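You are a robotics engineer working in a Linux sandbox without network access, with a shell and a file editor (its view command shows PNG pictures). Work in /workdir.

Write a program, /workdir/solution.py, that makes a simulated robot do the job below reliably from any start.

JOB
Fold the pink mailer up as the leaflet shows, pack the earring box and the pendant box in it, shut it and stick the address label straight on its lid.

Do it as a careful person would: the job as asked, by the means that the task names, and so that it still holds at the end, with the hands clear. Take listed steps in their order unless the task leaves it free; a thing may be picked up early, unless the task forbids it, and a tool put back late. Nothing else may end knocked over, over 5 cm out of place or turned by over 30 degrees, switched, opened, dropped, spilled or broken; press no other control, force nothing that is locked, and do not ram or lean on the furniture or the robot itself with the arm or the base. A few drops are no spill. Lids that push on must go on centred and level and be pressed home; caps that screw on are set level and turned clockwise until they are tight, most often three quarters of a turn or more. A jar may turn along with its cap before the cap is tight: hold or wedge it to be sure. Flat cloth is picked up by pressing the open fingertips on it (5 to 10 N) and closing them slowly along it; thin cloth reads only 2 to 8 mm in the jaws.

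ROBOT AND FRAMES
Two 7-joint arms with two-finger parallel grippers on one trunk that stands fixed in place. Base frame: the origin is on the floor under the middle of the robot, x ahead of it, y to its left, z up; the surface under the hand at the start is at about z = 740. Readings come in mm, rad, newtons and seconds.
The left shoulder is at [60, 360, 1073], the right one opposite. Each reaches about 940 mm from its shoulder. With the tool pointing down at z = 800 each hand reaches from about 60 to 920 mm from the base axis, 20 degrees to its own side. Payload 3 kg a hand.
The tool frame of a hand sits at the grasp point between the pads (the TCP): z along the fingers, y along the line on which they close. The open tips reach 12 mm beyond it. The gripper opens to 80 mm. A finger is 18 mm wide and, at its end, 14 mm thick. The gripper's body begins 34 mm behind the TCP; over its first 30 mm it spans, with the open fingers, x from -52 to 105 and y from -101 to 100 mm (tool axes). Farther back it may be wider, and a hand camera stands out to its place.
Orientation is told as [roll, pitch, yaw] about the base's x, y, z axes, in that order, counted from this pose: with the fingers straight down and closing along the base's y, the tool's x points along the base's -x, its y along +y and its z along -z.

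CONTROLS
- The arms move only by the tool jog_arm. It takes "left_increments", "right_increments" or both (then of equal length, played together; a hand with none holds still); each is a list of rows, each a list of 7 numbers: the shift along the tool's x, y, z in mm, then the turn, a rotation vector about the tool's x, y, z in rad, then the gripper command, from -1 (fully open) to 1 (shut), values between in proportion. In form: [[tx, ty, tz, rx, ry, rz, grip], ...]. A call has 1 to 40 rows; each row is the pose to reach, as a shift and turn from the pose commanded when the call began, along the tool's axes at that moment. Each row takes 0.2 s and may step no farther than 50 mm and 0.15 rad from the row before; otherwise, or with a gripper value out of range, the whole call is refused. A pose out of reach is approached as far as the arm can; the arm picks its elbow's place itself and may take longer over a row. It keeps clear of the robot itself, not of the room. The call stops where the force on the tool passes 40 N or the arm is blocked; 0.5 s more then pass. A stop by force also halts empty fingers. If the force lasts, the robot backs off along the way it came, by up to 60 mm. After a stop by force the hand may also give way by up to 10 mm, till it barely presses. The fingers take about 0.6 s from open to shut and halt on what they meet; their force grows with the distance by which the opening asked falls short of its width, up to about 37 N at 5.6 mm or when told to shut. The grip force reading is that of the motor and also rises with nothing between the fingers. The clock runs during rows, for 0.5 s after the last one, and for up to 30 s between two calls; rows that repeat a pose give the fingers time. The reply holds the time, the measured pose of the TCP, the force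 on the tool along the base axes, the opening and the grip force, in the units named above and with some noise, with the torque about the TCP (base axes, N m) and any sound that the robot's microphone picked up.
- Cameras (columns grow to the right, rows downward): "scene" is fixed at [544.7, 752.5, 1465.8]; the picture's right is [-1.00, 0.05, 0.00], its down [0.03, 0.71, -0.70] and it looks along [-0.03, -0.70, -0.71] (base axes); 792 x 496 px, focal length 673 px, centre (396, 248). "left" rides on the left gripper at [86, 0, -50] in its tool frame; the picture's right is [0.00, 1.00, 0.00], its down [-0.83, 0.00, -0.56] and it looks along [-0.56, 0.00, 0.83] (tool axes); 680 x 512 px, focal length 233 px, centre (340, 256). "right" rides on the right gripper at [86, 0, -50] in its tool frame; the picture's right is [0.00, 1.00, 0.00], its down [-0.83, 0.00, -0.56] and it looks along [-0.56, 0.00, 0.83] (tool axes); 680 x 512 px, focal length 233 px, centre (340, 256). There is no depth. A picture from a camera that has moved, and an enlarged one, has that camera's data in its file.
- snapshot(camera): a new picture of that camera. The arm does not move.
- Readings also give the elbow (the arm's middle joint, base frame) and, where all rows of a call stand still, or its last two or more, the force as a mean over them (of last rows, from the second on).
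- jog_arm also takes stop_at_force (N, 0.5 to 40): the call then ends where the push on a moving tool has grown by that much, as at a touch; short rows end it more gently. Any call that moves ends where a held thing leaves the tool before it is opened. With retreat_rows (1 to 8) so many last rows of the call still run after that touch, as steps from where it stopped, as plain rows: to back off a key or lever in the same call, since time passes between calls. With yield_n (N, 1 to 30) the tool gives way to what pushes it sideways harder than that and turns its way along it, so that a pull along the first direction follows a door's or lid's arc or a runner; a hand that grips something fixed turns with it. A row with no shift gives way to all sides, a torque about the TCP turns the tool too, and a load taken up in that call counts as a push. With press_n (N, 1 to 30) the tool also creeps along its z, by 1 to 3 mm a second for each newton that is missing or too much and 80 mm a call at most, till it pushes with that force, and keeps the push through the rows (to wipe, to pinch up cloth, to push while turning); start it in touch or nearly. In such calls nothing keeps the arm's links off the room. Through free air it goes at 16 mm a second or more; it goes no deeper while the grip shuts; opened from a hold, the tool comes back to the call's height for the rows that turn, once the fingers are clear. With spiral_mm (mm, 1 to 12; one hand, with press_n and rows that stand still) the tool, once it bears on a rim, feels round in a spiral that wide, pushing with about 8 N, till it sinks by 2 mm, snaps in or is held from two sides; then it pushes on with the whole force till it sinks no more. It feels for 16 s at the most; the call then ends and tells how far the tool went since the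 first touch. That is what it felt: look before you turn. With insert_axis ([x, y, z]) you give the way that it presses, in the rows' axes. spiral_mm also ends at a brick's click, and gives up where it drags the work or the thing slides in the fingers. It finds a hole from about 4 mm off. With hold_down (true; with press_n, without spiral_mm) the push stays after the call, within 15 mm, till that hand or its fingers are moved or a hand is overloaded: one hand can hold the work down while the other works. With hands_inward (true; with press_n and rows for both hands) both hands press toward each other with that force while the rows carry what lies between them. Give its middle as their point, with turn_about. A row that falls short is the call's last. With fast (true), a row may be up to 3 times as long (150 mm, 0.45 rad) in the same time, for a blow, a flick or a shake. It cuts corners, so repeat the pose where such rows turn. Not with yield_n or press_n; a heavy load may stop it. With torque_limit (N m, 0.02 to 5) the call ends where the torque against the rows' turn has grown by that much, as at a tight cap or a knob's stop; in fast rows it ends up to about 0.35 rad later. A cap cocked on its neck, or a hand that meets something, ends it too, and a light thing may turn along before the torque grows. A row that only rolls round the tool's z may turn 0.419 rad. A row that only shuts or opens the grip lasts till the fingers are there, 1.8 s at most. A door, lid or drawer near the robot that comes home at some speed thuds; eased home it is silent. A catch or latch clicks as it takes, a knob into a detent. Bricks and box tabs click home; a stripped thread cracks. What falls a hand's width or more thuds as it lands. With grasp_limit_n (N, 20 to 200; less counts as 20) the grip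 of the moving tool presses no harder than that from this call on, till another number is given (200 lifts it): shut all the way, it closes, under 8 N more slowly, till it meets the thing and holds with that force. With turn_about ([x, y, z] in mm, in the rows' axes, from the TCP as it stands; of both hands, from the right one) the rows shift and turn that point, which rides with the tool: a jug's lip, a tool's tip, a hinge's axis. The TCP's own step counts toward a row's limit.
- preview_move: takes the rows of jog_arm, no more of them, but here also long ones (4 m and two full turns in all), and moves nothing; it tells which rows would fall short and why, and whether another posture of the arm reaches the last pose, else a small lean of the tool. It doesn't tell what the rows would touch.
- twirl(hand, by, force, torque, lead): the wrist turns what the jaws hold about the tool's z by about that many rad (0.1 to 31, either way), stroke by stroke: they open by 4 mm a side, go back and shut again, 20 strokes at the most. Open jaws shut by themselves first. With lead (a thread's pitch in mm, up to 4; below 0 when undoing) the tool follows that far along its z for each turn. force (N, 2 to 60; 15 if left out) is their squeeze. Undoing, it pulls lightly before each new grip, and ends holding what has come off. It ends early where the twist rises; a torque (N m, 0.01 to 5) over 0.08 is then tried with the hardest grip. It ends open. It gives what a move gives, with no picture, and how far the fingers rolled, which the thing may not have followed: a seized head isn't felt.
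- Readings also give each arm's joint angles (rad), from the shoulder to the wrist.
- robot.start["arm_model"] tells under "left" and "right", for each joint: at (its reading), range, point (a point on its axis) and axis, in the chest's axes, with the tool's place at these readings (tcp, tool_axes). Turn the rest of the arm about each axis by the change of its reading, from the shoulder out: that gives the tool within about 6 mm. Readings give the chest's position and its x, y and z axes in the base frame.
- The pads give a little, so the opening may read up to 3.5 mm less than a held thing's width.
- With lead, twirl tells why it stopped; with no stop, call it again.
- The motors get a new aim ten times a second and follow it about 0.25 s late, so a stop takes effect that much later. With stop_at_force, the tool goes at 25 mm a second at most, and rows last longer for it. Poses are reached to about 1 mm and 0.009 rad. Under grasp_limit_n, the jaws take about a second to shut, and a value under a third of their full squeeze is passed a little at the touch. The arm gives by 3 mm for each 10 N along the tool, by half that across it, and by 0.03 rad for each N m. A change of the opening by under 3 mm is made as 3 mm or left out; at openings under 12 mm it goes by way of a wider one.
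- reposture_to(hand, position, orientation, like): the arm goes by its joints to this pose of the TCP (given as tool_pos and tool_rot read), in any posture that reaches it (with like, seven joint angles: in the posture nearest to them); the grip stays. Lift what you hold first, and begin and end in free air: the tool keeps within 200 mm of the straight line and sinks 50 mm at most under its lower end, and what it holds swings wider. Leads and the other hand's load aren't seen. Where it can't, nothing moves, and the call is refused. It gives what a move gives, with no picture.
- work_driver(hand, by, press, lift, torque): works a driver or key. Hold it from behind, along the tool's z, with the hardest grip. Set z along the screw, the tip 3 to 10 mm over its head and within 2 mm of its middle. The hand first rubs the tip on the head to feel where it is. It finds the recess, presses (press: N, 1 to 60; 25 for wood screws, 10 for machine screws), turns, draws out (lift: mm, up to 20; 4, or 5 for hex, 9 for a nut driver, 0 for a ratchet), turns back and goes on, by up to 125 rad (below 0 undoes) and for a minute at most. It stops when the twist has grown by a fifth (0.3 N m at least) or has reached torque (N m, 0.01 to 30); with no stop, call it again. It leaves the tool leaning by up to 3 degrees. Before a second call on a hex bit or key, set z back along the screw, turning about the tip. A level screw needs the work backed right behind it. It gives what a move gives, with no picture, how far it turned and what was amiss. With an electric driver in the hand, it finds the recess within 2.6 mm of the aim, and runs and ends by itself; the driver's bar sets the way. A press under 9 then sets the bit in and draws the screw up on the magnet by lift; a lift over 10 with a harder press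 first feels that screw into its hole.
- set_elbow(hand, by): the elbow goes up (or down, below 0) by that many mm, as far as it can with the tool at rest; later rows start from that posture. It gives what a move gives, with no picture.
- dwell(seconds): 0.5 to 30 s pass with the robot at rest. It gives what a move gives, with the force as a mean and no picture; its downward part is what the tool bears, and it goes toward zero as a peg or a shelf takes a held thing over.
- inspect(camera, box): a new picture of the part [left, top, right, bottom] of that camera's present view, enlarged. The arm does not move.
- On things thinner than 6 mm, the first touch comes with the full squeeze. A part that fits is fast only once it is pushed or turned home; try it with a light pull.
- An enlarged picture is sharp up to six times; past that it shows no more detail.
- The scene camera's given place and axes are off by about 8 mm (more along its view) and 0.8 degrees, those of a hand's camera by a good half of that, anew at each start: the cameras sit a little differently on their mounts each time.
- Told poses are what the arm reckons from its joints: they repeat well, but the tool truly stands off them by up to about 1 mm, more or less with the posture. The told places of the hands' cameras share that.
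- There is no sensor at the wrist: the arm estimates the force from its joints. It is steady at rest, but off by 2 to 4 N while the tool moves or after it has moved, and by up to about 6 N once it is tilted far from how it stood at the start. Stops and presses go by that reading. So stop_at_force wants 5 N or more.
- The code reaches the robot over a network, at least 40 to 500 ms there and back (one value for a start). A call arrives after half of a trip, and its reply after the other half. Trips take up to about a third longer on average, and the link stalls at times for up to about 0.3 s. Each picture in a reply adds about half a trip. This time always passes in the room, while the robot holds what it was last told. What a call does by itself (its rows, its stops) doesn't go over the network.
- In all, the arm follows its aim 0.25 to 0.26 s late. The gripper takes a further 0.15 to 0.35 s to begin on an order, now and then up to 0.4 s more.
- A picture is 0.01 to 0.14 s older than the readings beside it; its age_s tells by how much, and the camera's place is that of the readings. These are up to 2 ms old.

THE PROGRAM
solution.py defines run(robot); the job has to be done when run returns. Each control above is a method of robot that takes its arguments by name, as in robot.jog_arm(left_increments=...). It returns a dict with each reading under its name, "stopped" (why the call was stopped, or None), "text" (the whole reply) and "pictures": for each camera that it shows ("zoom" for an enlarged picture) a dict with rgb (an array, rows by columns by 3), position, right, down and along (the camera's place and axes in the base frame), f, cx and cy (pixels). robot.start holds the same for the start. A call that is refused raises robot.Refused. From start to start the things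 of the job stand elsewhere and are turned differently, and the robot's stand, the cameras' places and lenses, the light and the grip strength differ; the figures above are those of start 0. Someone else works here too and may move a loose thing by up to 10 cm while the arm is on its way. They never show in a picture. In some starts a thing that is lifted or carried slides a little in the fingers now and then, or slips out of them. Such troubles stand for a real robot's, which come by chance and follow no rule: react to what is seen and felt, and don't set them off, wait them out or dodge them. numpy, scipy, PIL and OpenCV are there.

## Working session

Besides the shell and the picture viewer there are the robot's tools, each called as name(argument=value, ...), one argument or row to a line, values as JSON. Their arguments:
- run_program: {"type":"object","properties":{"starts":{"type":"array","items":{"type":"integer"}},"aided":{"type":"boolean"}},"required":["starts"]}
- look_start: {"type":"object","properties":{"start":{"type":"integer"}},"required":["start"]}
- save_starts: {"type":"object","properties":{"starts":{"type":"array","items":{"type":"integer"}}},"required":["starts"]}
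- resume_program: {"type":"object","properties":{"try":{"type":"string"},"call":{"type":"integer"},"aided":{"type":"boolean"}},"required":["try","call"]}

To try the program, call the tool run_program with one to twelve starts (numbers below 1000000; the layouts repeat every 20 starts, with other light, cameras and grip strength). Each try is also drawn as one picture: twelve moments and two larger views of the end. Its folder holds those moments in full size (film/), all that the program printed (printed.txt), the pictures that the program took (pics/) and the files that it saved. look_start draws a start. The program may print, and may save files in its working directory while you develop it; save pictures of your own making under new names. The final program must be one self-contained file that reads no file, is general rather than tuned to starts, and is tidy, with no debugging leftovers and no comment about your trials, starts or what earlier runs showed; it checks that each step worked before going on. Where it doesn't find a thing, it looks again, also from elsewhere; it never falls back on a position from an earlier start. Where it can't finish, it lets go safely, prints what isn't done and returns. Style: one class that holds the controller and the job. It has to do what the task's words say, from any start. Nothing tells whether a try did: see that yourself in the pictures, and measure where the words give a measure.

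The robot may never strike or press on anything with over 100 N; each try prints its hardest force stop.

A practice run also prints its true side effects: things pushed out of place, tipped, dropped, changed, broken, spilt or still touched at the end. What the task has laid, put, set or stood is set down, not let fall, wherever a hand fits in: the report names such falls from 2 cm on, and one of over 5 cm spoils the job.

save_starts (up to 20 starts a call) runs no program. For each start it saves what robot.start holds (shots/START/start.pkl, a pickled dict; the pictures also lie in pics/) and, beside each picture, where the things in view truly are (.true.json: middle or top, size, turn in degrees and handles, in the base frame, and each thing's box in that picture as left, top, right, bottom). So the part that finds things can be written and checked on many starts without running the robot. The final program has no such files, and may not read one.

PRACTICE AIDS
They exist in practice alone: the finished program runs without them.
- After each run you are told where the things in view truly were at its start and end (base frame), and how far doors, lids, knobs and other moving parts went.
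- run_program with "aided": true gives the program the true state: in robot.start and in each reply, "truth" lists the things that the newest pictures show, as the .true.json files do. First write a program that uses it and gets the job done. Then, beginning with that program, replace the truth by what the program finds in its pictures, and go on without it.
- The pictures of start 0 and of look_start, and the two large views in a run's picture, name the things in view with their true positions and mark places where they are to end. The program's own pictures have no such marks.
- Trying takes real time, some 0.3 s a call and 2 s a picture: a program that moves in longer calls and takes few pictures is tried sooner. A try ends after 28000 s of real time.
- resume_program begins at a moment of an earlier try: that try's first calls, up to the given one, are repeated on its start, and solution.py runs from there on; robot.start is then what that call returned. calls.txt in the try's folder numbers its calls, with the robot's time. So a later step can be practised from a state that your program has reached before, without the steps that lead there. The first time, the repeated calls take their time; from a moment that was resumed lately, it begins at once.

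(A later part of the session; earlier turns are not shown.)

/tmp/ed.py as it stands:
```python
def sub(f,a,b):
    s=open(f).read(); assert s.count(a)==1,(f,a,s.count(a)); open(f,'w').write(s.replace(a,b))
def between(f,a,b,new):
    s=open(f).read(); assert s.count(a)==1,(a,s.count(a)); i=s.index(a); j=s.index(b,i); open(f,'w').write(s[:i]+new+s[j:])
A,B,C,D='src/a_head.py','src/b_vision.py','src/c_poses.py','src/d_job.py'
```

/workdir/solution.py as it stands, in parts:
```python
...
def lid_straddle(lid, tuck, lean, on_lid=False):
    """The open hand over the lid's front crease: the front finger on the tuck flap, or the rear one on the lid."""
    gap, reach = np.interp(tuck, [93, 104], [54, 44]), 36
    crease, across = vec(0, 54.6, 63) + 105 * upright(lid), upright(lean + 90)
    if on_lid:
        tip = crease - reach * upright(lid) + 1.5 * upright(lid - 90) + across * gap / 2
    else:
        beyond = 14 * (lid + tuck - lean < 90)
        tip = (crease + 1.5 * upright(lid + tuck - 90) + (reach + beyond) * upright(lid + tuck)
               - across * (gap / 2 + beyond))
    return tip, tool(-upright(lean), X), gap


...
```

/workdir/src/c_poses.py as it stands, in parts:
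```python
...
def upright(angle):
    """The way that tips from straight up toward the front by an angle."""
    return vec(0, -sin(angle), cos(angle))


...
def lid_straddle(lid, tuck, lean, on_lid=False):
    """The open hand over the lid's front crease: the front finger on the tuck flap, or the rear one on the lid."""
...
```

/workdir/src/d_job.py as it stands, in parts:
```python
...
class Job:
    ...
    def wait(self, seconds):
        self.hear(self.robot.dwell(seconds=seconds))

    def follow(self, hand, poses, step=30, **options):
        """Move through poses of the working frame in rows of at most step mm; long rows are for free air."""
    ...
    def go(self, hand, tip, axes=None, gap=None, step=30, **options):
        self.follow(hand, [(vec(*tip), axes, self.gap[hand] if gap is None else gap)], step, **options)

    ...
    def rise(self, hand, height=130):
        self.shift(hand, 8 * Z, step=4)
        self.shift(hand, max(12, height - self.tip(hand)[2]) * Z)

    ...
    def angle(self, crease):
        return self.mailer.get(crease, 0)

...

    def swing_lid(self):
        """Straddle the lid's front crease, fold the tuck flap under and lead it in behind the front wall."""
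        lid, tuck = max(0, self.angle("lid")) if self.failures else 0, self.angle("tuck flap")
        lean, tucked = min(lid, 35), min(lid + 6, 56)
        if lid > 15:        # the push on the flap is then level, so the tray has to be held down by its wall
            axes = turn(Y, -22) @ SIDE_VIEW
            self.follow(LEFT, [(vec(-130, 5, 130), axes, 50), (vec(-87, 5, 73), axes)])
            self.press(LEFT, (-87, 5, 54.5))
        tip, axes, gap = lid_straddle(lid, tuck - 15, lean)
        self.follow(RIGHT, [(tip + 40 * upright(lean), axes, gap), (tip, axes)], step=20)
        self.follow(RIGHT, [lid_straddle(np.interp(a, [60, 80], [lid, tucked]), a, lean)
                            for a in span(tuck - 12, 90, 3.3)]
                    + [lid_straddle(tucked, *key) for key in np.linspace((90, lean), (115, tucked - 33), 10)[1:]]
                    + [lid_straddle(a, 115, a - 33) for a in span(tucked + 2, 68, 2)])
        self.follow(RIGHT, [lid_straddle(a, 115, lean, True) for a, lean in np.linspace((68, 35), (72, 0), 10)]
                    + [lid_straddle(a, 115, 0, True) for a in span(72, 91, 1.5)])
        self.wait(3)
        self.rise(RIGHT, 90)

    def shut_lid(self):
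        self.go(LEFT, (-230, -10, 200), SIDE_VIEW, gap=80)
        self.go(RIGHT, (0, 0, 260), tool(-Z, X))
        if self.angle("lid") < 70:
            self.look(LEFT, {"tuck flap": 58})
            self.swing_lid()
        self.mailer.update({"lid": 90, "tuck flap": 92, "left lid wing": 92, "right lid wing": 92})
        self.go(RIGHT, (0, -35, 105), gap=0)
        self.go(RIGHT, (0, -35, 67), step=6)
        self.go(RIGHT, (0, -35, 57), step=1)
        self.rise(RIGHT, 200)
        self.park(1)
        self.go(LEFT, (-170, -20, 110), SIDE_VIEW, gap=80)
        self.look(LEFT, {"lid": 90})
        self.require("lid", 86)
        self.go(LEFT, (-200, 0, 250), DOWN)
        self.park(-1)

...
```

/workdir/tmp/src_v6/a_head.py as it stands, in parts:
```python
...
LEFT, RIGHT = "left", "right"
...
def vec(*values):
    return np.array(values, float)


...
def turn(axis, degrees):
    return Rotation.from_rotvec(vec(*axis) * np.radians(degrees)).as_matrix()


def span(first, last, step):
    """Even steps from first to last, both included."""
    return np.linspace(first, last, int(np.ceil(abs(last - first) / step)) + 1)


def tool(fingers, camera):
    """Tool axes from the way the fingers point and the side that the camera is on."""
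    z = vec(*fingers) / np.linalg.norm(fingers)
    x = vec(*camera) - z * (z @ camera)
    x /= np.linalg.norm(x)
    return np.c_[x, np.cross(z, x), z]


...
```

resume_program(
  try="096_start2011",
  call=455,
  aided=true,
)

```text
start 2011: the program ran to its end; ended at 950 s after 68 calls; force stops 0; side effects: none; picture: runs/102_start2011/film.png
truly, at the start (base frame, mm): pink mailer middle [511.0, 27.0, 741.0], turned -109.0 degrees; earring box middle [455.0, 313.0, 760.0], turned -75.0 degrees; pink mailer inside top [514.0, 26.0, 743.0], turned -109.0 degrees; pendant box middle [561.0, 342.0, 760.0], turned -75.0 degrees; address label middle [540.0, -343.0, 815.0], turned -75.0 degrees; pink mailer right back ear middle [556.0, -98.0, 741.0], turned to 0.0 degrees (shut 90.0, open 0.0); pink mailer right lid wing middle [639.0, -117.0, 741.0], turned to 0.0 degrees (shut 90.0, open 0.0); pink mailer right outer wall middle [474.0, -81.0, 741.0], turned to -0.0 degrees (shut 90.0, open 0.0); pink mailer right wall top middle [463.0, -113.0, 741.0], turned to 0.0 degrees (shut 90.0, open 0.0); pink mailer back wall middle [591.0, 0.0, 741.0], turned to -0.0 degrees (shut 90.0, open 0.0); pink mailer lid middle [669.0, -27.0, 741.0], turned to -0.0 degrees (shut 90.0, open 0.0); pink mailer right inner wall middle [452.0, -144.0, 741.0], turned to 0.0 degrees (shut 90.0, open 0.0); label feeder middle [582.0, -333.0, 777.0], turned -75.0 degrees; pink mailer tuck flap middle [744.0, -53.0, 741.0], turned to -0.0 degrees (shut 90.0, open 0.0); order board middle [513.0, 329.0, 745.0], turned -75.0 degrees; pink mailer left inner wall middle [569.0, 199.0, 741.0], turned to 0.0 degrees (shut 90.0, open 0.0)
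truly, at the end (base frame, mm): pink mailer middle [567.0, 26.0, 741.0], turned -81.0 degrees; earring box middle [583.0, 53.0, 752.0], turned -81.0 degrees; pink mailer inside top [571.0, 26.0, 743.0], turned -81.0 degrees; pendant box middle [578.0, 2.0, 752.0], turned -81.0 degrees; address label middle [540.0, -343.0, 815.0], turned -75.0 degrees; label feeder middle [582.0, -333.0, 777.0], turned -75.0 degrees; order board middle [513.0, 329.0, 745.0], turned -75.0 degrees; pink mailer left lid wing middle [553.0, 95.0, 814.0], turned to 94.0 degrees (shut 90.0, open 0.0); pink mailer left wall top middle [555.0, 105.0, 803.0], turned to 87.8 degrees (shut 90.0, open 0.0); pink mailer left outer wall middle [554.0, 108.0, 772.0], turned to 89.5 degrees (shut 90.0, open 0.0); pink mailer left inner wall middle [555.0, 101.0, 773.0], turned to 91.5 degrees (shut 90.0, open 0.0); pink mailer tuck flap middle [508.0, 17.0, 864.0], turned to 29.9 degrees (shut 90.0, open 0.0); pink mailer right lid wing middle [575.0, -46.0, 814.0], turned to 90.4 degrees (shut 90.0, open 0.0); pink mailer right wall top middle [579.0, -54.0, 803.0], turned to 89.6 degrees (shut 90.0, open 0.0); pink mailer lid middle [577.0, 27.0, 832.0], turned to 54.5 degrees (shut 90.0, open 0.0); pink mailer right outer wall middle [580.0, -57.0, 772.0], turned to 89.6 degrees (shut 90.0, open 0.0)
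truly, parts that move: pink mailer right back ear turns from 90 (shut) to 0 (open) degrees: 0 at the start, 0 to 0 on the way, 0 at the end; pink mailer right lid wing turns from 90 (shut) to 0 (open) degrees: 0 at the start, 0 to 90.5 on the way, 90.4 at the end; pink mailer right outer wall turns from 90 (shut) to 0 (open) degrees: -0 at the start, -0 to 89.6 on the way, 89.6 at the end; pink mailer right wall top turns from 90 (shut) to 0 (open) degrees: 0 at the start, 0 to 89.6 on the way, 89.6 at the end; pink mailer back wall turns from 90 (shut) to 0 (open) degrees: -0 at the start, -0 to 91.2 on the way, 90.7 at the end; pink mailer lid turns from 90 (shut) to 0 (open) degrees: -0 at the start, -0 to 89.1 on the way, 54.5 at the end; pink mailer right inner wall turns from 90 (shut) to 0 (open) degrees: 0 at the start, 0 to 89.7 on the way, 89.7 at the end; pink mailer tuck flap turns from 90 (shut) to 0 (open) degrees: -0 at the start, -0 to 86.1 on the way, 29.9 at the end
```

```bash
cd /workdir; ./lv 102_2011 'PROBE|L#|Trace|Error|Trouble|STOP|m#.*(swing)'
```

```text
 L#474 recover:648,recover:1462,exp:1537 r sh0.95 (552.4,33.6,-90.1)±0.2 err[1.4 0.6 -0.1] tilt0 l*=52±0/53 tf*=45±1/44 rwt=95±2/90
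 L#474 recover:648,recover:1462,exp:1537 r sh0.94 (552.4,33.6,-90.1)±0.2 err[1.4 0.6 -0.1] tilt0 l*=52±0/53 tf*=45±1/44 rwt=95±2/90
 L#478 shut_lid:1338,exp:1538 l sh0.92 (550.5,32.7,-90.5)±0.3 err[-0.5 -0.3 -0.5] tilt0 fw=97±0/91 tf*=43±1/44 rwt=95±3/90
 m#479 g:1534,swing_lid:1321,shut_lid:1339,exp:1538 l[-87. 5. 73.] e[-0.7 -0.6 -0.2] a0.3 F[1 1 -1] g49.8 oF[1 1 -1] q4:0.82 
PROBE left bw/lid/tuck 91 53 44 wings 94 90 ('tilt', 0, 'off', [-0.3, 0.5, 1.0], 0.5) F [1. 1. -1.] ff 0.1
 m#481 g:1534,press:783,swing_lid:1322,shut_lid:1339,exp:1538 l[-87. 5. 54.5] e[-0.8 0.5 5.8] a0.6 F[-1 -1 15] g49.6 oF[1 1 -2] q4:0.83 
PROBE left bw/lid/tuck 91 53 44 wings 94 90 ('tilt', 0, 'off', [-0.3, 0.5, 1.0], 0.5) F [1. 1. -2.] ff 0.1
 m#483 g:1534,swing_lid:1324,shut_lid:1339,exp:1538 r[-0. -45.4 157.6] e[-0.2 -1.1 -0.5] a0.2 F[0 0 -2] g54.1 oF[-1 -2 14] q4:0.81 
PROBE right bw/lid/tuck 91 53 44 wings 94 90 ('tilt', 0, 'off', [-0.3, 0.5, 1.0], 0.5) F [0. 0. -2.] ff 0.0
 m#485 g:1534,swing_lid:1325,shut_lid:1339,exp:1538 r[0. -24.3 78.9] e[0. -1. 0.7] a0.4 F[1 -1 0] g44.6 oF[1 2 6] q4:0.93 
PROBE right bw/lid/tuck 89 73 86 wings 94 90 ('tilt', 0, 'off', [6.6, 16.5, 1.0], 9.5) F [1. -1. 0.] ff 0.6
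 m#487 g:1534,swing_lid:1329,shut_lid:1339,exp:1538 r[-0. -36.4 63.3] e[-0.3 -0.1 4.2] a0.7 F[4 -2 7] g44.0 oF[0 2 6] q4:1.04 
PROBE right bw/lid/tuck 91 86 42 wings 94 90 ('tilt', 0, 'off', [6.6, 16.5, 1.0], 9.5) F [4. -2. 7.] ff 0.0
 m#490 g:1534,swing_lid:1332,shut_lid:1339,exp:1538 r[-0. -36.4 71.3] e[-0.6 -0.5 0.2] a0.5 F[0 2 -2] g44.5 oF[0 2 6] q4:1.04 
PROBE right bw/lid/tuck 91 84 43 wings 94 90 ('tilt', 0, 'off', [6.6, 16.5, 1.0], 9.5) F [0. 2. -2.] ff 0.5
 m#492 g:1534,swing_lid:1332,shut_lid:1339,exp:1538 r[-0. -36.4 90. ] e[0.1 -0.7 -0.1] a0.5 F[0 0 -2] g44.5 oF[0 1 6] q4:1.03 
PROBE right bw/lid/tuck 91 72 44 wings 94 90 ('tilt', 0, 'off', [6.6, 16.5, 1.0], 9.5) F [0. 0. -2.] ff 0.0
 L#503 shut_lid:1347,exp:1538 l sh0.72 (566.8,25.0,-81.1)±0.3 err[-0.2 -1. -0.1] tilt0 fw=96±1/91 l*=53±0/54 tf=92±3/30 rwt=95±3/90
 L#523 recover:648,recover:1462,require:873,shut_lid:1348,exp:1538 r sh0.87 (568.2,26.3,-81.1)±0.2 err[1.2 0.3 -0.1] tilt0 l*=53±0/54 tf=91±3/30 rwt=95±2/90
 L#523 recover:648,recover:1462,require:873,shut_lid:1348,exp:1538 r sh0.85 (568.2,26.3,-81.1)±0.2 err[1.2 0.3 -0.1] tilt0 l*=53±0/54 tf=91±3/30 rwt=95±2/90
Traceback (most recent call last):
<run_path>.Trouble: the lid stands at 53 degrees
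```

```bash
cd /workdir; python3 - <<'E'
exec(open('/tmp/ed.py').read())
between(D,"    def swing_lid(self):","    def shut_lid(self):",'''    def swing_lid(self):
        """Straddle the lid's front crease, fold the tuck flap under and lead it in behind the front wall.

        On a half-shut lid the push on the flap is level, so the left hand backs the tray up.
        """
        lid, tuck = max(0, self.angle("lid")) if self.failures else 0, self.angle("tuck flap")
        lean, tucked = min(lid, 35), min(lid + 6, 56)
        tip, axes, gap = lid_straddle(lid, tuck - 15, lean)
        self.follow(RIGHT, [(tip + 40 * upright(lean), axes, gap), (tip, axes)], step=20)
        backing = [(vec(*tip), turn(X, -33) @ tool(-Z, Y)) for tip in ((-160, 130, 200), (-20, 120, 120), (-20, 74, 44))]
        if lid > 40:
            self.follow(LEFT, backing)
            self.go(LEFT, (-20, 64, 44), step=3)
        self.follow(RIGHT, [lid_straddle(np.interp(a, [60, 80], [lid, tucked]), a, lean)
                            for a in span(tuck - 12, 90, 3.3)]
                    + [lid_straddle(tucked, *key) for key in np.linspace((90, lean), (115, tucked - 33), 10)[1:]]
                    + [lid_straddle(a, 115, a - 33) for a in span(tucked + 2, 68, 2)])
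        if lid > 40:
            self.follow(LEFT, backing[::-1])
        self.follow(RIGHT, [lid_straddle(a, 115, lean, True) for a, lean in np.linspace((68, 35), (72, 0), 10)]
                    + [lid_straddle(a, 115, 0, True) for a in span(72, 91, 1.5)])
        self.wait(3)
        self.rise(RIGHT, 90)

''')
E
./mk2 x 96_2011 17
```

```text
resume 096_start2011 call 414
```

resume_program(
  try="096_start2011",
  call=455,
  aided=true,
)

```text
start 2011: the program ran to its end; ended at 944 s after 53 calls; force stops 0; side effects: none; picture: runs/103_start2011/film.png
truly, at the start (base frame, mm): pink mailer middle [511.0, 27.0, 741.0], turned -109.0 degrees; earring box middle [455.0, 313.0, 760.0], turned -75.0 degrees; pink mailer inside top [514.0, 26.0, 743.0], turned -109.0 degrees; pendant box middle [561.0, 342.0, 760.0], turned -75.0 degrees; address label middle [540.0, -343.0, 815.0], turned -75.0 degrees; pink mailer right back ear middle [556.0, -98.0, 741.0], turned to 0.0 degrees (shut 90.0, open 0.0); pink mailer right lid wing middle [639.0, -117.0, 741.0], turned to 0.0 degrees (shut 90.0, open 0.0); pink mailer right outer wall middle [474.0, -81.0, 741.0], turned to -0.0 degrees (shut 90.0, open 0.0); pink mailer right wall top middle [463.0, -113.0, 741.0], turned to 0.0 degrees (shut 90.0, open 0.0); pink mailer back wall middle [591.0, 0.0, 741.0], turned to -0.0 degrees (shut 90.0, open 0.0); pink mailer lid middle [669.0, -27.0, 741.0], turned to -0.0 degrees (shut 90.0, open 0.0); pink mailer right inner wall middle [452.0, -144.0, 741.0], turned to 0.0 degrees (shut 90.0, open 0.0); label feeder middle [582.0, -333.0, 777.0], turned -75.0 degrees; pink mailer tuck flap middle [744.0, -53.0, 741.0], turned to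 -0.0 degrees (shut 90.0, open 0.0); order board middle [513.0, 329.0, 745.0], turned -75.0 degrees; pink mailer left inner wall middle [569.0, 199.0, 741.0], turned to 0.0 degrees (shut 90.0, open 0.0)
truly, at the end (base frame, mm): address label middle [540.0, -343.0, 815.0], turned -75.0 degrees; label feeder middle [582.0, -333.0, 777.0], turned -75.0 degrees; order board middle [513.0, 329.0, 745.0], turned -75.0 degrees; pink mailer left wall top middle [556.0, 113.0, 803.0], turned to 87.8 degrees (shut 90.0, open 0.0); pink mailer left outer wall middle [556.0, 117.0, 772.0], turned to 89.5 degrees (shut 90.0, open 0.0); pink mailer left inner wall middle [556.0, 109.0, 773.0], turned to 91.5 degrees (shut 90.0, open 0.0); pink mailer right wall top middle [555.0, -47.0, 803.0], turned to 89.6 degrees (shut 90.0, open 0.0); pink mailer lid middle [556.0, 33.0, 800.0], turned to 91.5 degrees (shut 90.0, open 0.0); pink mailer right outer wall middle [554.0, -51.0, 772.0], turned to 89.5 degrees (shut 90.0, open 0.0); pink mailer right inner wall middle [555.0, -43.0, 773.0], turned to 89.7 degrees (shut 90.0, open 0.0); pink mailer right lid wing middle [556.0, -39.0, 778.0], turned to 90.5 degrees (shut 90.0, open 0.0); pink mailer front wall middle [501.0, 34.0, 772.0], turned to 89.4 degrees (shut 90.0, open 0.0); pink mailer tuck flap middle [504.0, 33.0, 771.0], turned to 88.1 degrees (shut 90.0, open 0.0); pink mailer back wall middle [609.0, 32.0, 772.0], turned to 91.0 degrees (shut 90.0, open 0.0); black jar lid middle [660.0, 590.0, 747.0], turned 90.0 degrees
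truly, parts that move: pink mailer right back ear turns from 90 (shut) to 0 (open) degrees: 0 at the start, 0 to 0 on the way, 0 at the end; pink mailer right lid wing turns from 90 (shut) to 0 (open) degrees: 0 at the start, 0 to 90.5 on the way, 90.5 at the end; pink mailer right outer wall turns from 90 (shut) to 0 (open) degrees: -0 at the start, -0 to 89.6 on the way, 89.5 at the end; pink mailer right wall top turns from 90 (shut) to 0 (open) degrees: 0 at the start, 0 to 89.6 on the way, 89.6 at the end; pink mailer back wall turns from 90 (shut) to 0 (open) degrees: -0 at the start, -0 to 91 on the way, 91 at the end; pink mailer lid turns from 90 (shut) to 0 (open) degrees: -0 at the start, -0 to 91.5 on the way, 91.5 at the end; pink mailer right inner wall turns from 90 (shut) to 0 (open) degrees: 0 at the start, 0 to 89.7 on the way, 89.7 at the end; pink mailer tuck flap turns from 90 (shut) to 0 (open) degrees: -0 at the start, -0 to 110.8 on the way, 88.1 at the end
```

```bash
cd /workdir; ./lv 103_2011 'PROBE|L#|Trace|Error|Trouble|STOP|m#.*(swing)' 260
```

```text
 L#474 recover:648,recover:1467,exp:1542 r sh0.96 (552.3,33.2,-90.0)±0.2 err[1.3 0.2 0. ] tilt0 l*=53±0/53 tf*=44±1/44 rwt=95±2/90
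 L#474 recover:648,recover:1467,exp:1542 r sh0.95 (552.3,33.2,-90.0)±0.2 err[1.3 0.2 0. ] tilt0 l*=53±0/53 tf*=44±1/44 rwt=95±2/90
 L#478 shut_lid:1343,exp:1543 l sh0.85 (550.3,32.9,-90.8)±0.3 err[-0.7 -0.1 -0.8] tilt0 fw=97±1/91 tf*=44±1/44 rwt=95±3/90
 m#479 g:1539,swing_lid:1323,shut_lid:1344,exp:1543 r[-0. -45.8 156.9] e[-0.6 -0.8 0.4] a0.2 F[1 1 -1] g54.1 oF[0 1 -2] q4:0.81 
PROBE right bw/lid/tuck ? 53 44 wings 94 90 ('tilt', 0, 'off', [-0.1, 0.7, 1.0], 0.8) F [1. 1. -1.] ff 0.1
 m#481 g:1539,swing_lid:1326,shut_lid:1344,exp:1543 l[-20. 74. 44.] e[-0.7 -1.2 -1. ] a0.3 F[3 1 0] g79.7 oF[0 1 -2] q2:0.69 
PROBE left bw/lid/tuck ? 53 44 wings 94 90 ('tilt', 0, 'off', [-0.1, 0.7, 1.0], 0.8) F [-0. 1. -2.] ff 0.1
 m#483 g:1539,swing_lid:1327,shut_lid:1344,exp:1543 l[-20. 64. 44.] e[-0.5 -0.3 -0.8] a0.2 F[1 1 -1] g79.7 oF[0 1 -2] q2:0.73 
PROBE left bw/lid/tuck ? 53 44 wings 94 90 ('tilt', 0, 'off', [-0.1, 0.7, 1.0], 0.8) F [-0. 1. -2.] ff 0.0
 m#485 g:1539,swing_lid:1328,shut_lid:1344,exp:1543 r[-0. -24.3 78.9] e[-0.2 -1. 0.3] a0.3 F[0 -2 0] g44.8 oF[1 5 -1] q4:0.93 
PROBE right bw/lid/tuck ? 69 111 wings 94 90 ('tilt', 0, 'off', [-0.2, 1.7, 1.0], -0.2) F [0. -2. -0.] ff 1.1
 m#487 g:1539,swing_lid:1333,shut_lid:1344,exp:1543 l[-160. 130. 200.] e[0.4 -1. -0.8] a0.1 F[0 0 -2] g79.7 oF[1 1 -2] q7:0.77 
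PROBE left bw/lid/tuck ? 69 104 wings 94 90 ('tilt', 0, 'off', [-0.2, 6.7, 1.0], -0.2) F [1. 1. -2.] ff 0.0
 m#489 g:1539,swing_lid:1334,shut_lid:1344,exp:1543 r[-0. -36.4 63.3] e[-0.5 -0.2 0.6] a0.2 F[1 0 0] g44.5 oF[1 -2 0] q4:1.04 
PROBE right bw/lid/tuck ? 90 90 wings 94 90 ('tilt', 0, 'off', [-0.2, 4.7, 1.0], -0.2) F [1. 0. 0.] ff 0.0
 m#492 g:1539,swing_lid:1337,shut_lid:1344,exp:1543 r[-0. -36.4 71.3] e[-0.5 -1.1 -0.1] a0.2 F[1 0 -1] g44.5 oF[1 -2 0] q4:1.04 
PROBE right bw/lid/tuck ? 90 89 wings 94 90 ('tilt', 0, 'off', [-0.2, 4.7, 1.0], -0.2) F [1. 0. -1.] ff 0.0
 m#494 g:1539,swing_lid:1337,shut_lid:1344,exp:1543 r[-0. -36.4 90. ] e[-0.1 -0.5 -0.2] a0.2 F[1 1 -1] g44.5 oF[1 -2 -1] q4:1.03 
PROBE right bw/lid/tuck ? 90 89 wings 94 90 ('tilt', 0, 'off', [-0.2, 4.7, 1.0], -0.2) F [1. 1. -1.] ff 0.0
 L#505 shut_lid:1352,exp:1543 l sh0.92 (555.3,32.6,-90.5)±0.3 err[0.3 -0.4 0.5] tilt0 fw=97±2/89 l*=89±0/92 tf=92±3/88 rwt=95±3/90
```

```bash
cd /workdir; python3 - <<'E'
exec(open('/tmp/ed.py').read())
sub(D,'''        backing = [(vec(*tip), turn(X, -33) @ tool(-Z, Y)) for tip in ((-160, 130, 200), (-20, 120, 120), (-20, 74, 44))]
''','''        backing = [(tip, turn(X, -33) @ tool(-Z, Y)) for tip in vec((-160, 130, 200), (-20, 120, 120), (-20, 74, 44))]
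''')
sub(D,'''        lid, tuck = max(0, self.angle("lid")) if self.failures else 0, self.angle("tuck flap")
''','''        lid = max(0, self.angle("lid")) if self.failures else 0     # it stands upright till it is first swung
        tuck = self.angle("tuck flap")
''')
sub(C,'''    """The open hand over the lid's front crease: the front finger on the tuck flap, or the rear one on the lid."""
''','''    """The open hand over the lid's front crease: the front finger on the tuck flap, or the rear one on the lid.

    The hand stays wider till the rear fingertip has passed the crease.
    """
''')
E
awk 'length>120' src/[a-d]_*.py; ./mk2 final; python3 -m pyflakes solution.py 2>&1 | head; cp solution.py tmp/final_v3.py; mkdir -p tmp/src_v7; cp src/*.py tmp/src_v7/; wc solution.py; grep -n -i -E "start ?[0-9]|trial|debug|truth|open\(" solution.py
```

```text
python3.13: No module named pyflakes
 1435  8632 69106 solution.py
```

run_program(
  starts=[3000,3001,3002,3003,3004,3005,3006,3007,3008,3009],
)

```text
start 3000: the program ran to its end; ended at 1019 s after 501 calls; force stops 0; side effects: none; picture: runs/104_start3000/film.png
truly, at the start (base frame, mm): pink mailer middle [499.0, -15.0, 741.0], turned -111.0 degrees; earring box middle [484.0, 326.0, 760.0], turned -101.0 degrees; pink mailer inside top [503.0, -16.0, 743.0], turned -111.0 degrees; pendant box middle [592.0, 306.0, 760.0], turned -101.0 degrees; address label middle [504.0, -295.0, 815.0], turned -115.0 degrees; label feeder middle [543.0, -313.0, 777.0], turned -115.0 degrees; pink mailer right lid wing middle [623.0, -162.0, 741.0], turned to 0.0 degrees (shut 90.0, open 0.0); pink mailer right back ear middle [541.0, -141.0, 741.0], turned to 0.0 degrees (shut 90.0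, open 0.0); order board middle [543.0, 315.0, 745.0], turned -101.0 degrees; pink mailer left inner wall middle [563.0, 155.0, 741.0], turned to 0.0 degrees (shut 90.0, open 0.0); pink mailer lid middle [656.0, -74.0, 741.0], turned to -0.0 degrees (shut 90.0, open 0.0); pink mailer left wall top middle [551.0, 124.0, 741.0], turned to 0.0 degrees (shut 90.0, open 0.0); pink mailer right wall top middle [447.0, -153.0, 741.0], turned to 0.0 degrees (shut 90.0, open 0.0); pink mailer right inner wall middle [436.0, -185.0, 741.0], turned to 0.0 degrees (shut 90.0, open 0.0); pink mailer right outer wall middle [459.0, -122.0, 741.0], turned to -0.0 degrees (shut 90.0, open 0.0); pink mailer tuck flap middle [730.0, -102.0, 741.0], turned to -0.0 degrees (shut 90.0, open 0.0)
truly, at the end (base frame, mm): address label middle [521.0, 10.0, 802.0], turned -90.0 degrees; label feeder middle [543.0, -313.0, 777.0], turned -115.0 degrees; order board middle [543.0, 315.0, 745.0], turned -101.0 degrees; pink mailer left wall top middle [524.0, 111.0, 802.0], turned to 91.1 degrees (shut 90.0, open 0.0); pink mailer left outer wall middle [524.0, 114.0, 772.0], turned to 89.6 degrees (shut 90.0, open 0.0); pink mailer left lid wing middle [525.0, 102.0, 778.0], turned to 91.8 degrees (shut 90.0, open 0.0); pink mailer left inner wall middle [524.0, 107.0, 772.0], turned to 88.2 degrees (shut 90.0, open 0.0); pink mailer right wall top middle [523.0, -49.0, 803.0], turned to 89.0 degrees (shut 90.0, open 0.0); pink mailer right outer wall middle [523.0, -53.0, 772.0], turned to 89.5 degrees (shut 90.0, open 0.0); pink mailer lid middle [524.0, 31.0, 800.0], turned to 91.5 degrees (shut 90.0, open 0.0); pink mailer right inner wall middle [523.0, -46.0, 773.0], turned to 90.3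 degrees (shut 90.0, open 0.0); pink mailer right lid wing middle [524.0, -41.0, 778.0], turned to 89.9 degrees (shut 90.0, open 0.0); pink mailer front wall middle [469.0, 31.0, 772.0], turned to 89.4 degrees (shut 90.0, open 0.0); pink mailer tuck flap middle [472.0, 31.0, 771.0], turned to 88.1 degrees (shut 90.0, open 0.0); pink mailer back wall middle [577.0, 30.0, 772.0], turned to 91.0 degrees (shut 90.0, open 0.0)
truly, parts that move: pink mailer right lid wing turns from 90 (shut) to 0 (open) degrees: 0 at the start, 0 to 153.3 on the way, 89.9 at the end; pink mailer right back ear turns from 90 (shut) to 0 (open) degrees: 0 at the start, 0 to 148.4 on the way, 89.5 at the end; pink mailer left inner wall turns from 90 (shut) to 0 (open) degrees: 0 at the start, 0 to 99.4 on the way, 88.2 at the end; pink mailer lid turns from 90 (shut) to 0 (open) degrees: -0 at the start, -1.4 to 91.5 on the way, 91.5 at the end; pink mailer left wall top turns from 90 (shut) to 0 (open) degrees: 0 at the start, -0.1 to 98.7 on the way, 91.1 at the end; pink mailer right wall top turns from 90 (shut) to 0 (open) degrees: 0 at the start, -0.1 to 99.4 on the way, 89 at the end; pink mailer right inner wall turns from 90 (shut) to 0 (open) degrees: 0 at the start, 0 to 107.5 on the way, 90.3 at the end; pink mailer right outer wall turns from 90 (shut) to 0 (open) degrees: -0 at the start, -0 to 90.4 on the way, 89.5 at the end
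The mailer is folded, packed, shut and labelled.

start 3001: the program ran to its end; ended at 947 s after 488 calls; force stops 0; side effects: none; picture: runs/104_start3001/film.png
truly, at the start (base frame, mm): pink mailer middle [489.0, -33.0, 741.0], turned -53.0 degrees; earring box middle [480.0, 288.0, 760.0], turned -89.0 degrees; pink mailer inside top [492.0, -31.0, 743.0], turned -53.0 degrees; pendant box middle [590.0, 290.0, 760.0], turned -89.0 degrees; address label middle [519.0, -320.0, 815.0], turned -108.0 degrees; pink mailer right outer wall middle [557.0, -125.0, 741.0], turned to -0.0 degrees (shut 90.0, open 0.0); pink mailer right wall top middle [577.0, -152.0, 741.0], turned to 0.0 degrees (shut 90.0, open 0.0); pink mailer right front ear middle [484.0, -166.0, 741.0], turned to -0.0 degrees (shut 90.0, open 0.0); pink mailer right inner wall middle [597.0, -178.0, 741.0], turned to 0.0 degrees (shut 90.0, open 0.0); pink mailer right back ear middle [617.0, -67.0, 741.0], turned to 0.0 degrees (shut 90.0, open 0.0); label feeder middle [560.0, -333.0, 777.0], turned -108.0 degrees; pink mailer front wall middle [421.0, -84.0, 741.0], turned to 0.0 degrees (shut 90.0, open 0.0); pink mailer back wall middle [556.0, 18.0, 741.0], turned to -0.0 degrees (shut 90.0, open 0.0); pink mailer right lid wing middle [679.0, -8.0, 741.0], turned to 0.0 degrees (shut 90.0, open 0.0); order board middle [540.0, 289.0, 745.0], turned -89.0 degrees; pink mailer left front ear middle [360.0, 0.0, 741.0], turned to -0.0 degrees (shut 90.0, open 0.0)
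truly, at the end (base frame, mm): address label middle [513.0, 7.0, 802.0], turned -90.0 degrees; label feeder middle [560.0, -333.0, 777.0], turned -108.0 degrees; order board middle [540.0, 289.0, 745.0], turned -89.0 degrees; pink mailer left wall top middle [515.0, 109.0, 803.0], turned to 88.1 degrees (shut 90.0, open 0.0); pink mailer left outer wall middle [515.0, 113.0, 772.0], turned to 89.5 degrees (shut 90.0, open 0.0); pink mailer left inner wall middle [515.0, 105.0, 773.0], turned to 91.2 degrees (shut 90.0, open 0.0); pink mailer right wall top middle [516.0, -51.0, 803.0], turned to 88.1 degrees (shut 90.0, open 0.0); pink mailer right outer wall middle [516.0, -54.0, 772.0], turned to 89.5 degrees (shut 90.0, open 0.0); pink mailer lid middle [516.0, 29.0, 800.0], turned to 91.5 degrees (shut 90.0, open 0.0); pink mailer right inner wall middle [516.0, -47.0, 773.0], turned to 91.2 degrees (shut 90.0, open 0.0); pink mailer right lid wing middle [517.0, -42.0, 778.0], turned to 91.0 degrees (shut 90.0, open 0.0); pink mailer front wall middle [461.0, 29.0, 772.0], turned to 89.4 degrees (shut 90.0, open 0.0); pink mailer tuck flap middle [464.0, 29.0, 771.0], turned to 88.1 degrees (shut 90.0, open 0.0); pink mailer back wall middle [569.0, 29.0, 772.0], turned to 91.0 degrees (shut 90.0, open 0.0)
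truly, parts that move: pink mailer right outer wall turns from 90 (shut) to 0 (open) degrees: -0 at the start, -0 to 90.4 on the way, 89.5 at the end; pink mailer right wall top turns from 90 (shut) to 0 (open) degrees: 0 at the start, -0.2 to 99.2 on the way, 88.1 at the end; pink mailer right front ear turns from 90 (shut) to 0 (open) degrees: -0 at the start, -38.1 to 147.2 on the way, 89.5 at the end; pink mailer right inner wall turns from 90 (shut) to 0 (open) degrees: 0 at the start, 0 to 107.7 on the way, 91.2 at the end; pink mailer right back ear turns from 90 (shut) to 0 (open) degrees: 0 at the start, 0 to 145 on the way, 89.5 at the end; pink mailer front wall turns from 90 (shut) to 0 (open) degrees: 0 at the start, 0 to 149.4 on the way, 89.4 at the end; pink mailer back wall turns from 90 (shut) to 0 (open) degrees: -0 at the start, -0 to 91.3 on the way, 91 at the end; pink mailer right lid wing turns from 90 (shut) to 0 (open) degrees: 0 at the start, 0 to 154.8 on the way, 91 at the end
The mailer is folded, packed, shut and labelled.

start 3002: the program ran to its end; ended at 1021 s after 508 calls; force stops 0; side effects: none; picture: runs/104_start3002/film.png
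truly, at the start (base frame, mm): pink mailer middle [476.0, -40.0, 741.0], turned -73.0 degrees; earring box middle [490.0, 332.0, 760.0], turned -98.0 degrees; pink mailer inside top [480.0, -39.0, 743.0], turned -73.0 degrees; pendant box middle [599.0, 317.0, 760.0], turned -98.0 degrees; address label middle [546.0, -328.0, 815.0], turned -65.0 degrees; label feeder middle [585.0, -311.0, 777.0], turned -65.0 degrees; pink mailer right back ear middle [586.0, -114.0, 741.0], turned to 0.0 degrees (shut 90.0, open 0.0); pink mailer right lid wing middle [664.0, -79.0, 741.0], turned to 0.0 degrees (shut 90.0, open 0.0); pink mailer right inner wall middle [530.0, -213.0, 741.0], turned to 0.0 degrees (shut 90.0, open 0.0); pink mailer right wall top middle [520.0, -181.0, 741.0], turned to 0.0 degrees (shut 90.0, open 0.0); pink mailer right outer wall middle [510.0, -149.0, 741.0], turned to -0.0 degrees (shut 90.0, open 0.0); pink mailer back wall middle [557.0, -14.0, 741.0], turned to -0.0 degrees (shut 90.0, open 0.0); pink mailer lid middle [636.0, 11.0, 741.0], turned to -0.0 degrees (shut 90.0, open 0.0); order board middle [549.0, 324.0, 745.0], turned -98.0 degrees; pink mailer right front ear middle [428.0, -164.0, 741.0], turned to -0.0 degrees (shut 90.0, open 0.0); pink mailer tuck flap middle [711.0, 34.0, 741.0], turned to -0.0 degrees (shut 90.0, open 0.0)
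truly, at the end (base frame, mm): address label middle [515.0, 15.0, 802.0], turned -90.0 degrees; label feeder middle [585.0, -311.0, 777.0], turned -65.0 degrees; order board middle [549.0, 324.0, 745.0], turned -98.0 degrees; pink mailer left wall top middle [517.0, 116.0, 803.0], turned to 87.2 degrees (shut 90.0, open 0.0); pink mailer left outer wall middle [517.0, 119.0, 772.0], turned to 89.6 degrees (shut 90.0, open 0.0); pink mailer left inner wall middle [517.0, 112.0, 773.0], turned to 92.1 degrees (shut 90.0, open 0.0); pink mailer left lid wing middle [518.0, 106.0, 778.0], turned to 94.8 degrees (shut 90.0, open 0.0); pink mailer right wall top middle [516.0, -44.0, 803.0], turned to 89.1 degrees (shut 90.0, open 0.0); pink mailer lid middle [517.0, 36.0, 800.0], turned to 91.5 degrees (shut 90.0, open 0.0); pink mailer right outer wall middle [516.0, -48.0, 772.0], turned to 89.5 degrees (shut 90.0, open 0.0); pink mailer right inner wall middle [516.0, -40.0, 773.0], turned to 90.3 degrees (shut 90.0, open 0.0); pink mailer right lid wing middle [517.0, -36.0, 778.0], turned to 90.8 degrees (shut 90.0, open 0.0); pink mailer front wall middle [462.0, 36.0, 772.0], turned to 89.4 degrees (shut 90.0, open 0.0); pink mailer back wall middle [570.0, 35.0, 772.0], turned to 91.0 degrees (shut 90.0, open 0.0)
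truly, parts that move: pink mailer right back ear turns from 90 (shut) to 0 (open) degrees: 0 at the start, 0 to 145.3 on the way, 89.5 at the end; pink mailer right lid wing turns from 90 (shut) to 0 (open) degrees: 0 at the start, 0 to 154.4 on the way, 90.8 at the end; pink mailer right inner wall turns from 90 (shut) to 0 (open) degrees: 0 at the start, 0 to 100.9 on the way, 90.3 at the end; pink mailer right wall top turns from 90 (shut) to 0 (open) degrees: 0 at the start, -0.1 to 98.9 on the way, 89.1 at the end; pink mailer right outer wall turns from 90 (shut) to 0 (open) degrees: -0 at the start, -0 to 90.4 on the way, 89.5 at the end; pink mailer back wall turns from 90 (shut) to 0 (open) degrees: -0 at the start, -0 to 91.3 on the way, 91 at the end; pink mailer lid turns from 90 (shut) to 0 (open) degrees: -0 at the start, -1.3 to 91.5 on the way, 91.5 at the end; pink mailer right front ear turns from 90 (shut) to 0 (open) degrees: -0 at the start, -27.9 to 147 on the way, 89.5 at the end
The mailer is folded, packed, shut and labelled.

start 3003: the program ran to its end; ended at 929 s after 503 calls; force stops 0; side effects: none; picture: runs/104_start3003/film.png
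truly, at the start (base frame, mm): pink mailer middle [493.0, -17.0, 741.0], turned -84.0 degrees; earring box middle [504.0, 320.0, 760.0], turned -72.0 degrees; pink mailer inside top [497.0, -17.0, 743.0], turned -84.0 degrees; pendant box middle [609.0, 353.0, 760.0], turned -72.0 degrees; address label middle [529.0, -309.0, 815.0], turned -62.0 degrees; label feeder middle [567.0, -289.0, 777.0], turned -62.0 degrees; order board middle [561.0, 338.0, 745.0], turned -72.0 degrees; pink mailer right inner wall middle [510.0, -197.0, 741.0], turned to 0.0 degrees (shut 90.0, open 0.0); pink mailer right wall top middle [507.0, -164.0, 741.0], turned to 0.0 degrees (shut 90.0, open 0.0); pink mailer right back ear middle [585.0, -112.0, 741.0], turned to 0.0 degrees (shut 90.0, open 0.0); pink mailer right outer wall middle [504.0, -131.0, 741.0], turned to -0.0 degrees (shut 90.0, open 0.0); pink mailer right lid wing middle [669.0, -95.0, 741.0], turned to 0.0 degrees (shut 90.0, open 0.0); pink mailer left inner wall middle [475.0, 163.0, 741.0], turned to 0.0 degrees (shut 90.0, open 0.0); pink mailer right front ear middle [420.0, -128.0, 741.0], turned to -0.0 degrees (shut 90.0, open 0.0); pink mailer left wall top middle [478.0, 130.0, 741.0], turned to 0.0 degrees (shut 90.0, open 0.0); pink mailer back wall middle [577.0, -9.0, 741.0], turned to -0.0 degrees (shut 90.0, open 0.0)
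truly, at the end (base frame, mm): address label middle [517.0, 11.0, 802.0], turned -91.0 degrees; label feeder middle [567.0, -289.0, 777.0], turned -62.0 degrees; order board middle [561.0, 338.0, 745.0], turned -72.0 degrees; pink mailer left wall top middle [520.0, 113.0, 803.0], turned to 89.3 degrees (shut 90.0, open 0.0); pink mailer left outer wall middle [520.0, 116.0, 772.0], turned to 89.5 degrees (shut 90.0, open 0.0); pink mailer left inner wall middle [520.0, 109.0, 773.0], turned to 90.1 degrees (shut 90.0, open 0.0); pink mailer right wall top middle [517.0, -48.0, 803.0], turned to 87.8 degrees (shut 90.0, open 0.0); pink mailer lid middle [519.0, 32.0, 800.0], turned to 91.5 degrees (shut 90.0, open 0.0); pink mailer right outer wall middle [517.0, -51.0, 772.0], turned to 89.5 degrees (shut 90.0, open 0.0); pink mailer right inner wall middle [517.0, -44.0, 773.0], turned to 91.5 degrees (shut 90.0, open 0.0); pink mailer right lid wing middle [519.0, -39.0, 778.0], turned to 91.7 degrees (shut 90.0, open 0.0); pink mailer front wall middle [465.0, 34.0, 772.0], turned to 89.4 degrees (shut 90.0, open 0.0); pink mailer tuck flap middle [468.0, 34.0, 771.0], turned to 88.1 degrees (shut 90.0, open 0.0); pink mailer back wall middle [572.0, 31.0, 772.0], turned to 91.0 degrees (shut 90.0, open 0.0); black jar lid middle [660.0, 590.0, 747.0], turned 90.0 degrees
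truly, parts that move: pink mailer right inner wall turns from 90 (shut) to 0 (open) degrees: 0 at the start, 0 to 109.3 on the way, 91.5 at the end; pink mailer right wall top turns from 90 (shut) to 0 (open) degrees: 0 at the start, -0.2 to 98.9 on the way, 87.8 at the end; pink mailer right back ear turns from 90 (shut) to 0 (open) degrees: 0 at the start, 0 to 145.3 on the way, 89.5 at the end; pink mailer right outer wall turns from 90 (shut) to 0 (open) degrees: -0 at the start, -0 to 90.4 on the way, 89.5 at the end; pink mailer right lid wing turns from 90 (shut) to 0 (open) degrees: 0 at the start, 0 to 156 on the way, 91.7 at the end; pink mailer left inner wall turns from 90 (shut) to 0 (open) degrees: 0 at the start, 0 to 100.6 on the way, 90.1 at the end; pink mailer right front ear turns from 90 (shut) to 0 (open) degrees: -0 at the start, -28.5 to 147.2 on the way, 89.5 at the end; pink mailer left wall top turns from 90 (shut) to 0 (open) degrees: 0 at the start, -0.1 to 98.1 on the way, 89.3 at the end
The mailer is folded, packed, shut and labelled.

start 3004: the program ran to its end; ended at 995 s after 508 calls; force stops 0; side effects: none; picture: runs/104_start3004/film.png
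truly, at the start (base frame, mm): pink mailer middle [515.0, -1.0, 741.0], turned -78.0 degrees; earring box middle [508.0, 299.0, 760.0], turned -105.0 degrees; pink mailer inside top [519.0, 0.0, 743.0], turned -78.0 degrees; pendant box middle [614.0, 269.0, 760.0], turned -105.0 degrees; address label middle [561.0, -309.0, 815.0], turned -112.0 degrees; order board middle [566.0, 283.0, 745.0], turned -105.0 degrees; label feeder middle [601.0, -325.0, 777.0], turned -112.0 degrees; pink mailer left inner wall middle [478.0, 176.0, 741.0], turned to 0.0 degrees (shut 90.0, open 0.0); pink mailer left back ear middle [575.0, 117.0, 741.0], turned to 0.0 degrees (shut 90.0, open 0.0); pink mailer left wall top middle [485.0, 144.0, 741.0], turned to 0.0 degrees (shut 90.0, open 0.0); pink mailer left lid wing middle [660.0, 125.0, 741.0], turned to 0.0 degrees (shut 90.0, open 0.0); pink mailer left outer wall middle [492.0, 110.0, 741.0], turned to -0.0 degrees (shut 90.0, open 0.0); pink mailer right inner wall middle [551.0, -179.0, 741.0], turned to 0.0 degrees (shut 90.0, open 0.0); pink mailer right wall top middle [544.0, -146.0, 741.0], turned to 0.0 degrees (shut 90.0, open 0.0); pink mailer right back ear middle [617.0, -86.0, 741.0], turned to 0.0 degrees (shut 90.0, open 0.0); pink mailer right outer wall middle [538.0, -113.0, 741.0], turned to -0.0 degrees (shut 90.0, open 0.0)
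truly, at the end (base frame, mm): address label middle [513.0, 12.0, 802.0], turned -90.0 degrees; label feeder middle [601.0, -325.0, 777.0], turned -112.0 degrees; order board middle [566.0, 283.0, 745.0], turned -105.0 degrees; pink mailer left wall top middle [516.0, 114.0, 803.0], turned to 87.7 degrees (shut 90.0, open 0.0); pink mailer left outer wall middle [516.0, 118.0, 772.0], turned to 89.5 degrees (shut 90.0, open 0.0); pink mailer left inner wall middle [516.0, 110.0, 773.0], turned to 91.6 degrees (shut 90.0, open 0.0); pink mailer left lid wing middle [517.0, 105.0, 778.0], turned to 93.1 degrees (shut 90.0, open 0.0); pink mailer right wall top middle [515.0, -46.0, 803.0], turned to 88.4 degrees (shut 90.0, open 0.0); pink mailer lid middle [516.0, 34.0, 800.0], turned to 91.5 degrees (shut 90.0, open 0.0); pink mailer right outer wall middle [515.0, -50.0, 772.0], turned to 89.5 degrees (shut 90.0, open 0.0); pink mailer right inner wall middle [515.0, -42.0, 773.0], turned to 91.0 degrees (shut 90.0, open 0.0); pink mailer right lid wing middle [516.0, -38.0, 778.0], turned to 90.7 degrees (shut 90.0, open 0.0); pink mailer front wall middle [461.0, 34.0, 772.0], turned to 89.4 degrees (shut 90.0, open 0.0); pink mailer back wall middle [569.0, 34.0, 772.0], turned to 91.0 degrees (shut 90.0, open 0.0); black jar lid middle [660.0, 590.0, 747.0], turned 90.0 degrees
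truly, parts that move: pink mailer left inner wall turns from 90 (shut) to 0 (open) degrees: 0 at the start, 0 to 109.3 on the way, 91.6 at the end; pink mailer left back ear turns from 90 (shut) to 0 (open) degrees: 0 at the start, 0 to 149.8 on the way, 89.5 at the end; pink mailer left wall top turns from 90 (shut) to 0 (open) degrees: 0 at the start, -0.1 to 98.4 on the way, 87.7 at the end; pink mailer left lid wing turns from 90 (shut) to 0 (open) degrees: 0 at the start, -0.5 to 158.7 on the way, 93.1 at the end; pink mailer left outer wall turns from 90 (shut) to 0 (open) degrees: -0 at the start, -0 to 90.4 on the way, 89.5 at the end; pink mailer right inner wall turns from 90 (shut) to 0 (open) degrees: 0 at the start, 0 to 106.3 on the way, 91 at the end; pink mailer right wall top turns from 90 (shut) to 0 (open) degrees: 0 at the start, -0.1 to 99 on the way, 88.4 at the end; pink mailer right back ear turns from 90 (shut) to 0 (open) degrees: 0 at the start, 0 to 144.5 on the way, 89.5 at the end
The mailer is folded, packed, shut and labelled.

start 3005: the program ran to its end; ended at 1002 s after 497 calls; force stops 0; side effects: none; picture: runs/104_start3005/film.png
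truly, at the start (base frame, mm): pink mailer middle [474.0, -27.0, 741.0], turned -89.0 degrees; earring box middle [486.0, 299.0, 760.0], turned -100.0 degrees; pink mailer inside top [478.0, -27.0, 743.0], turned -89.0 degrees; pendant box middle [594.0, 280.0, 760.0], turned -100.0 degrees; address label middle [566.0, -322.0, 815.0], turned -59.0 degrees; label feeder middle [603.0, -299.0, 777.0], turned -59.0 degrees; order board middle [545.0, 289.0, 745.0], turned -100.0 degrees; pink mailer left inner wall middle [472.0, 154.0, 741.0], turned to 0.0 degrees (shut 90.0, open 0.0); pink mailer right lid wing middle [644.0, -119.0, 741.0], turned to 0.0 degrees (shut 90.0, open 0.0); pink mailer left wall top middle [472.0, 121.0, 741.0], turned to 0.0 degrees (shut 90.0, open 0.0); pink mailer right back ear middle [559.0, -129.0, 741.0], turned to 0.0 degrees (shut 90.0, open 0.0); pink mailer right inner wall middle [477.0, -208.0, 741.0], turned to 0.0 degrees (shut 90.0, open 0.0); pink mailer right wall top middle [477.0, -175.0, 741.0], turned to 0.0 degrees (shut 90.0, open 0.0); pink mailer left outer wall middle [473.0, 87.0, 741.0], turned to -0.0 degrees (shut 90.0, open 0.0); pink mailer right outer wall middle [476.0, -141.0, 741.0], turned to -0.0 degrees (shut 90.0, open 0.0); pink mailer left back ear middle [556.0, 78.0, 741.0], turned to 0.0 degrees (shut 90.0, open 0.0)
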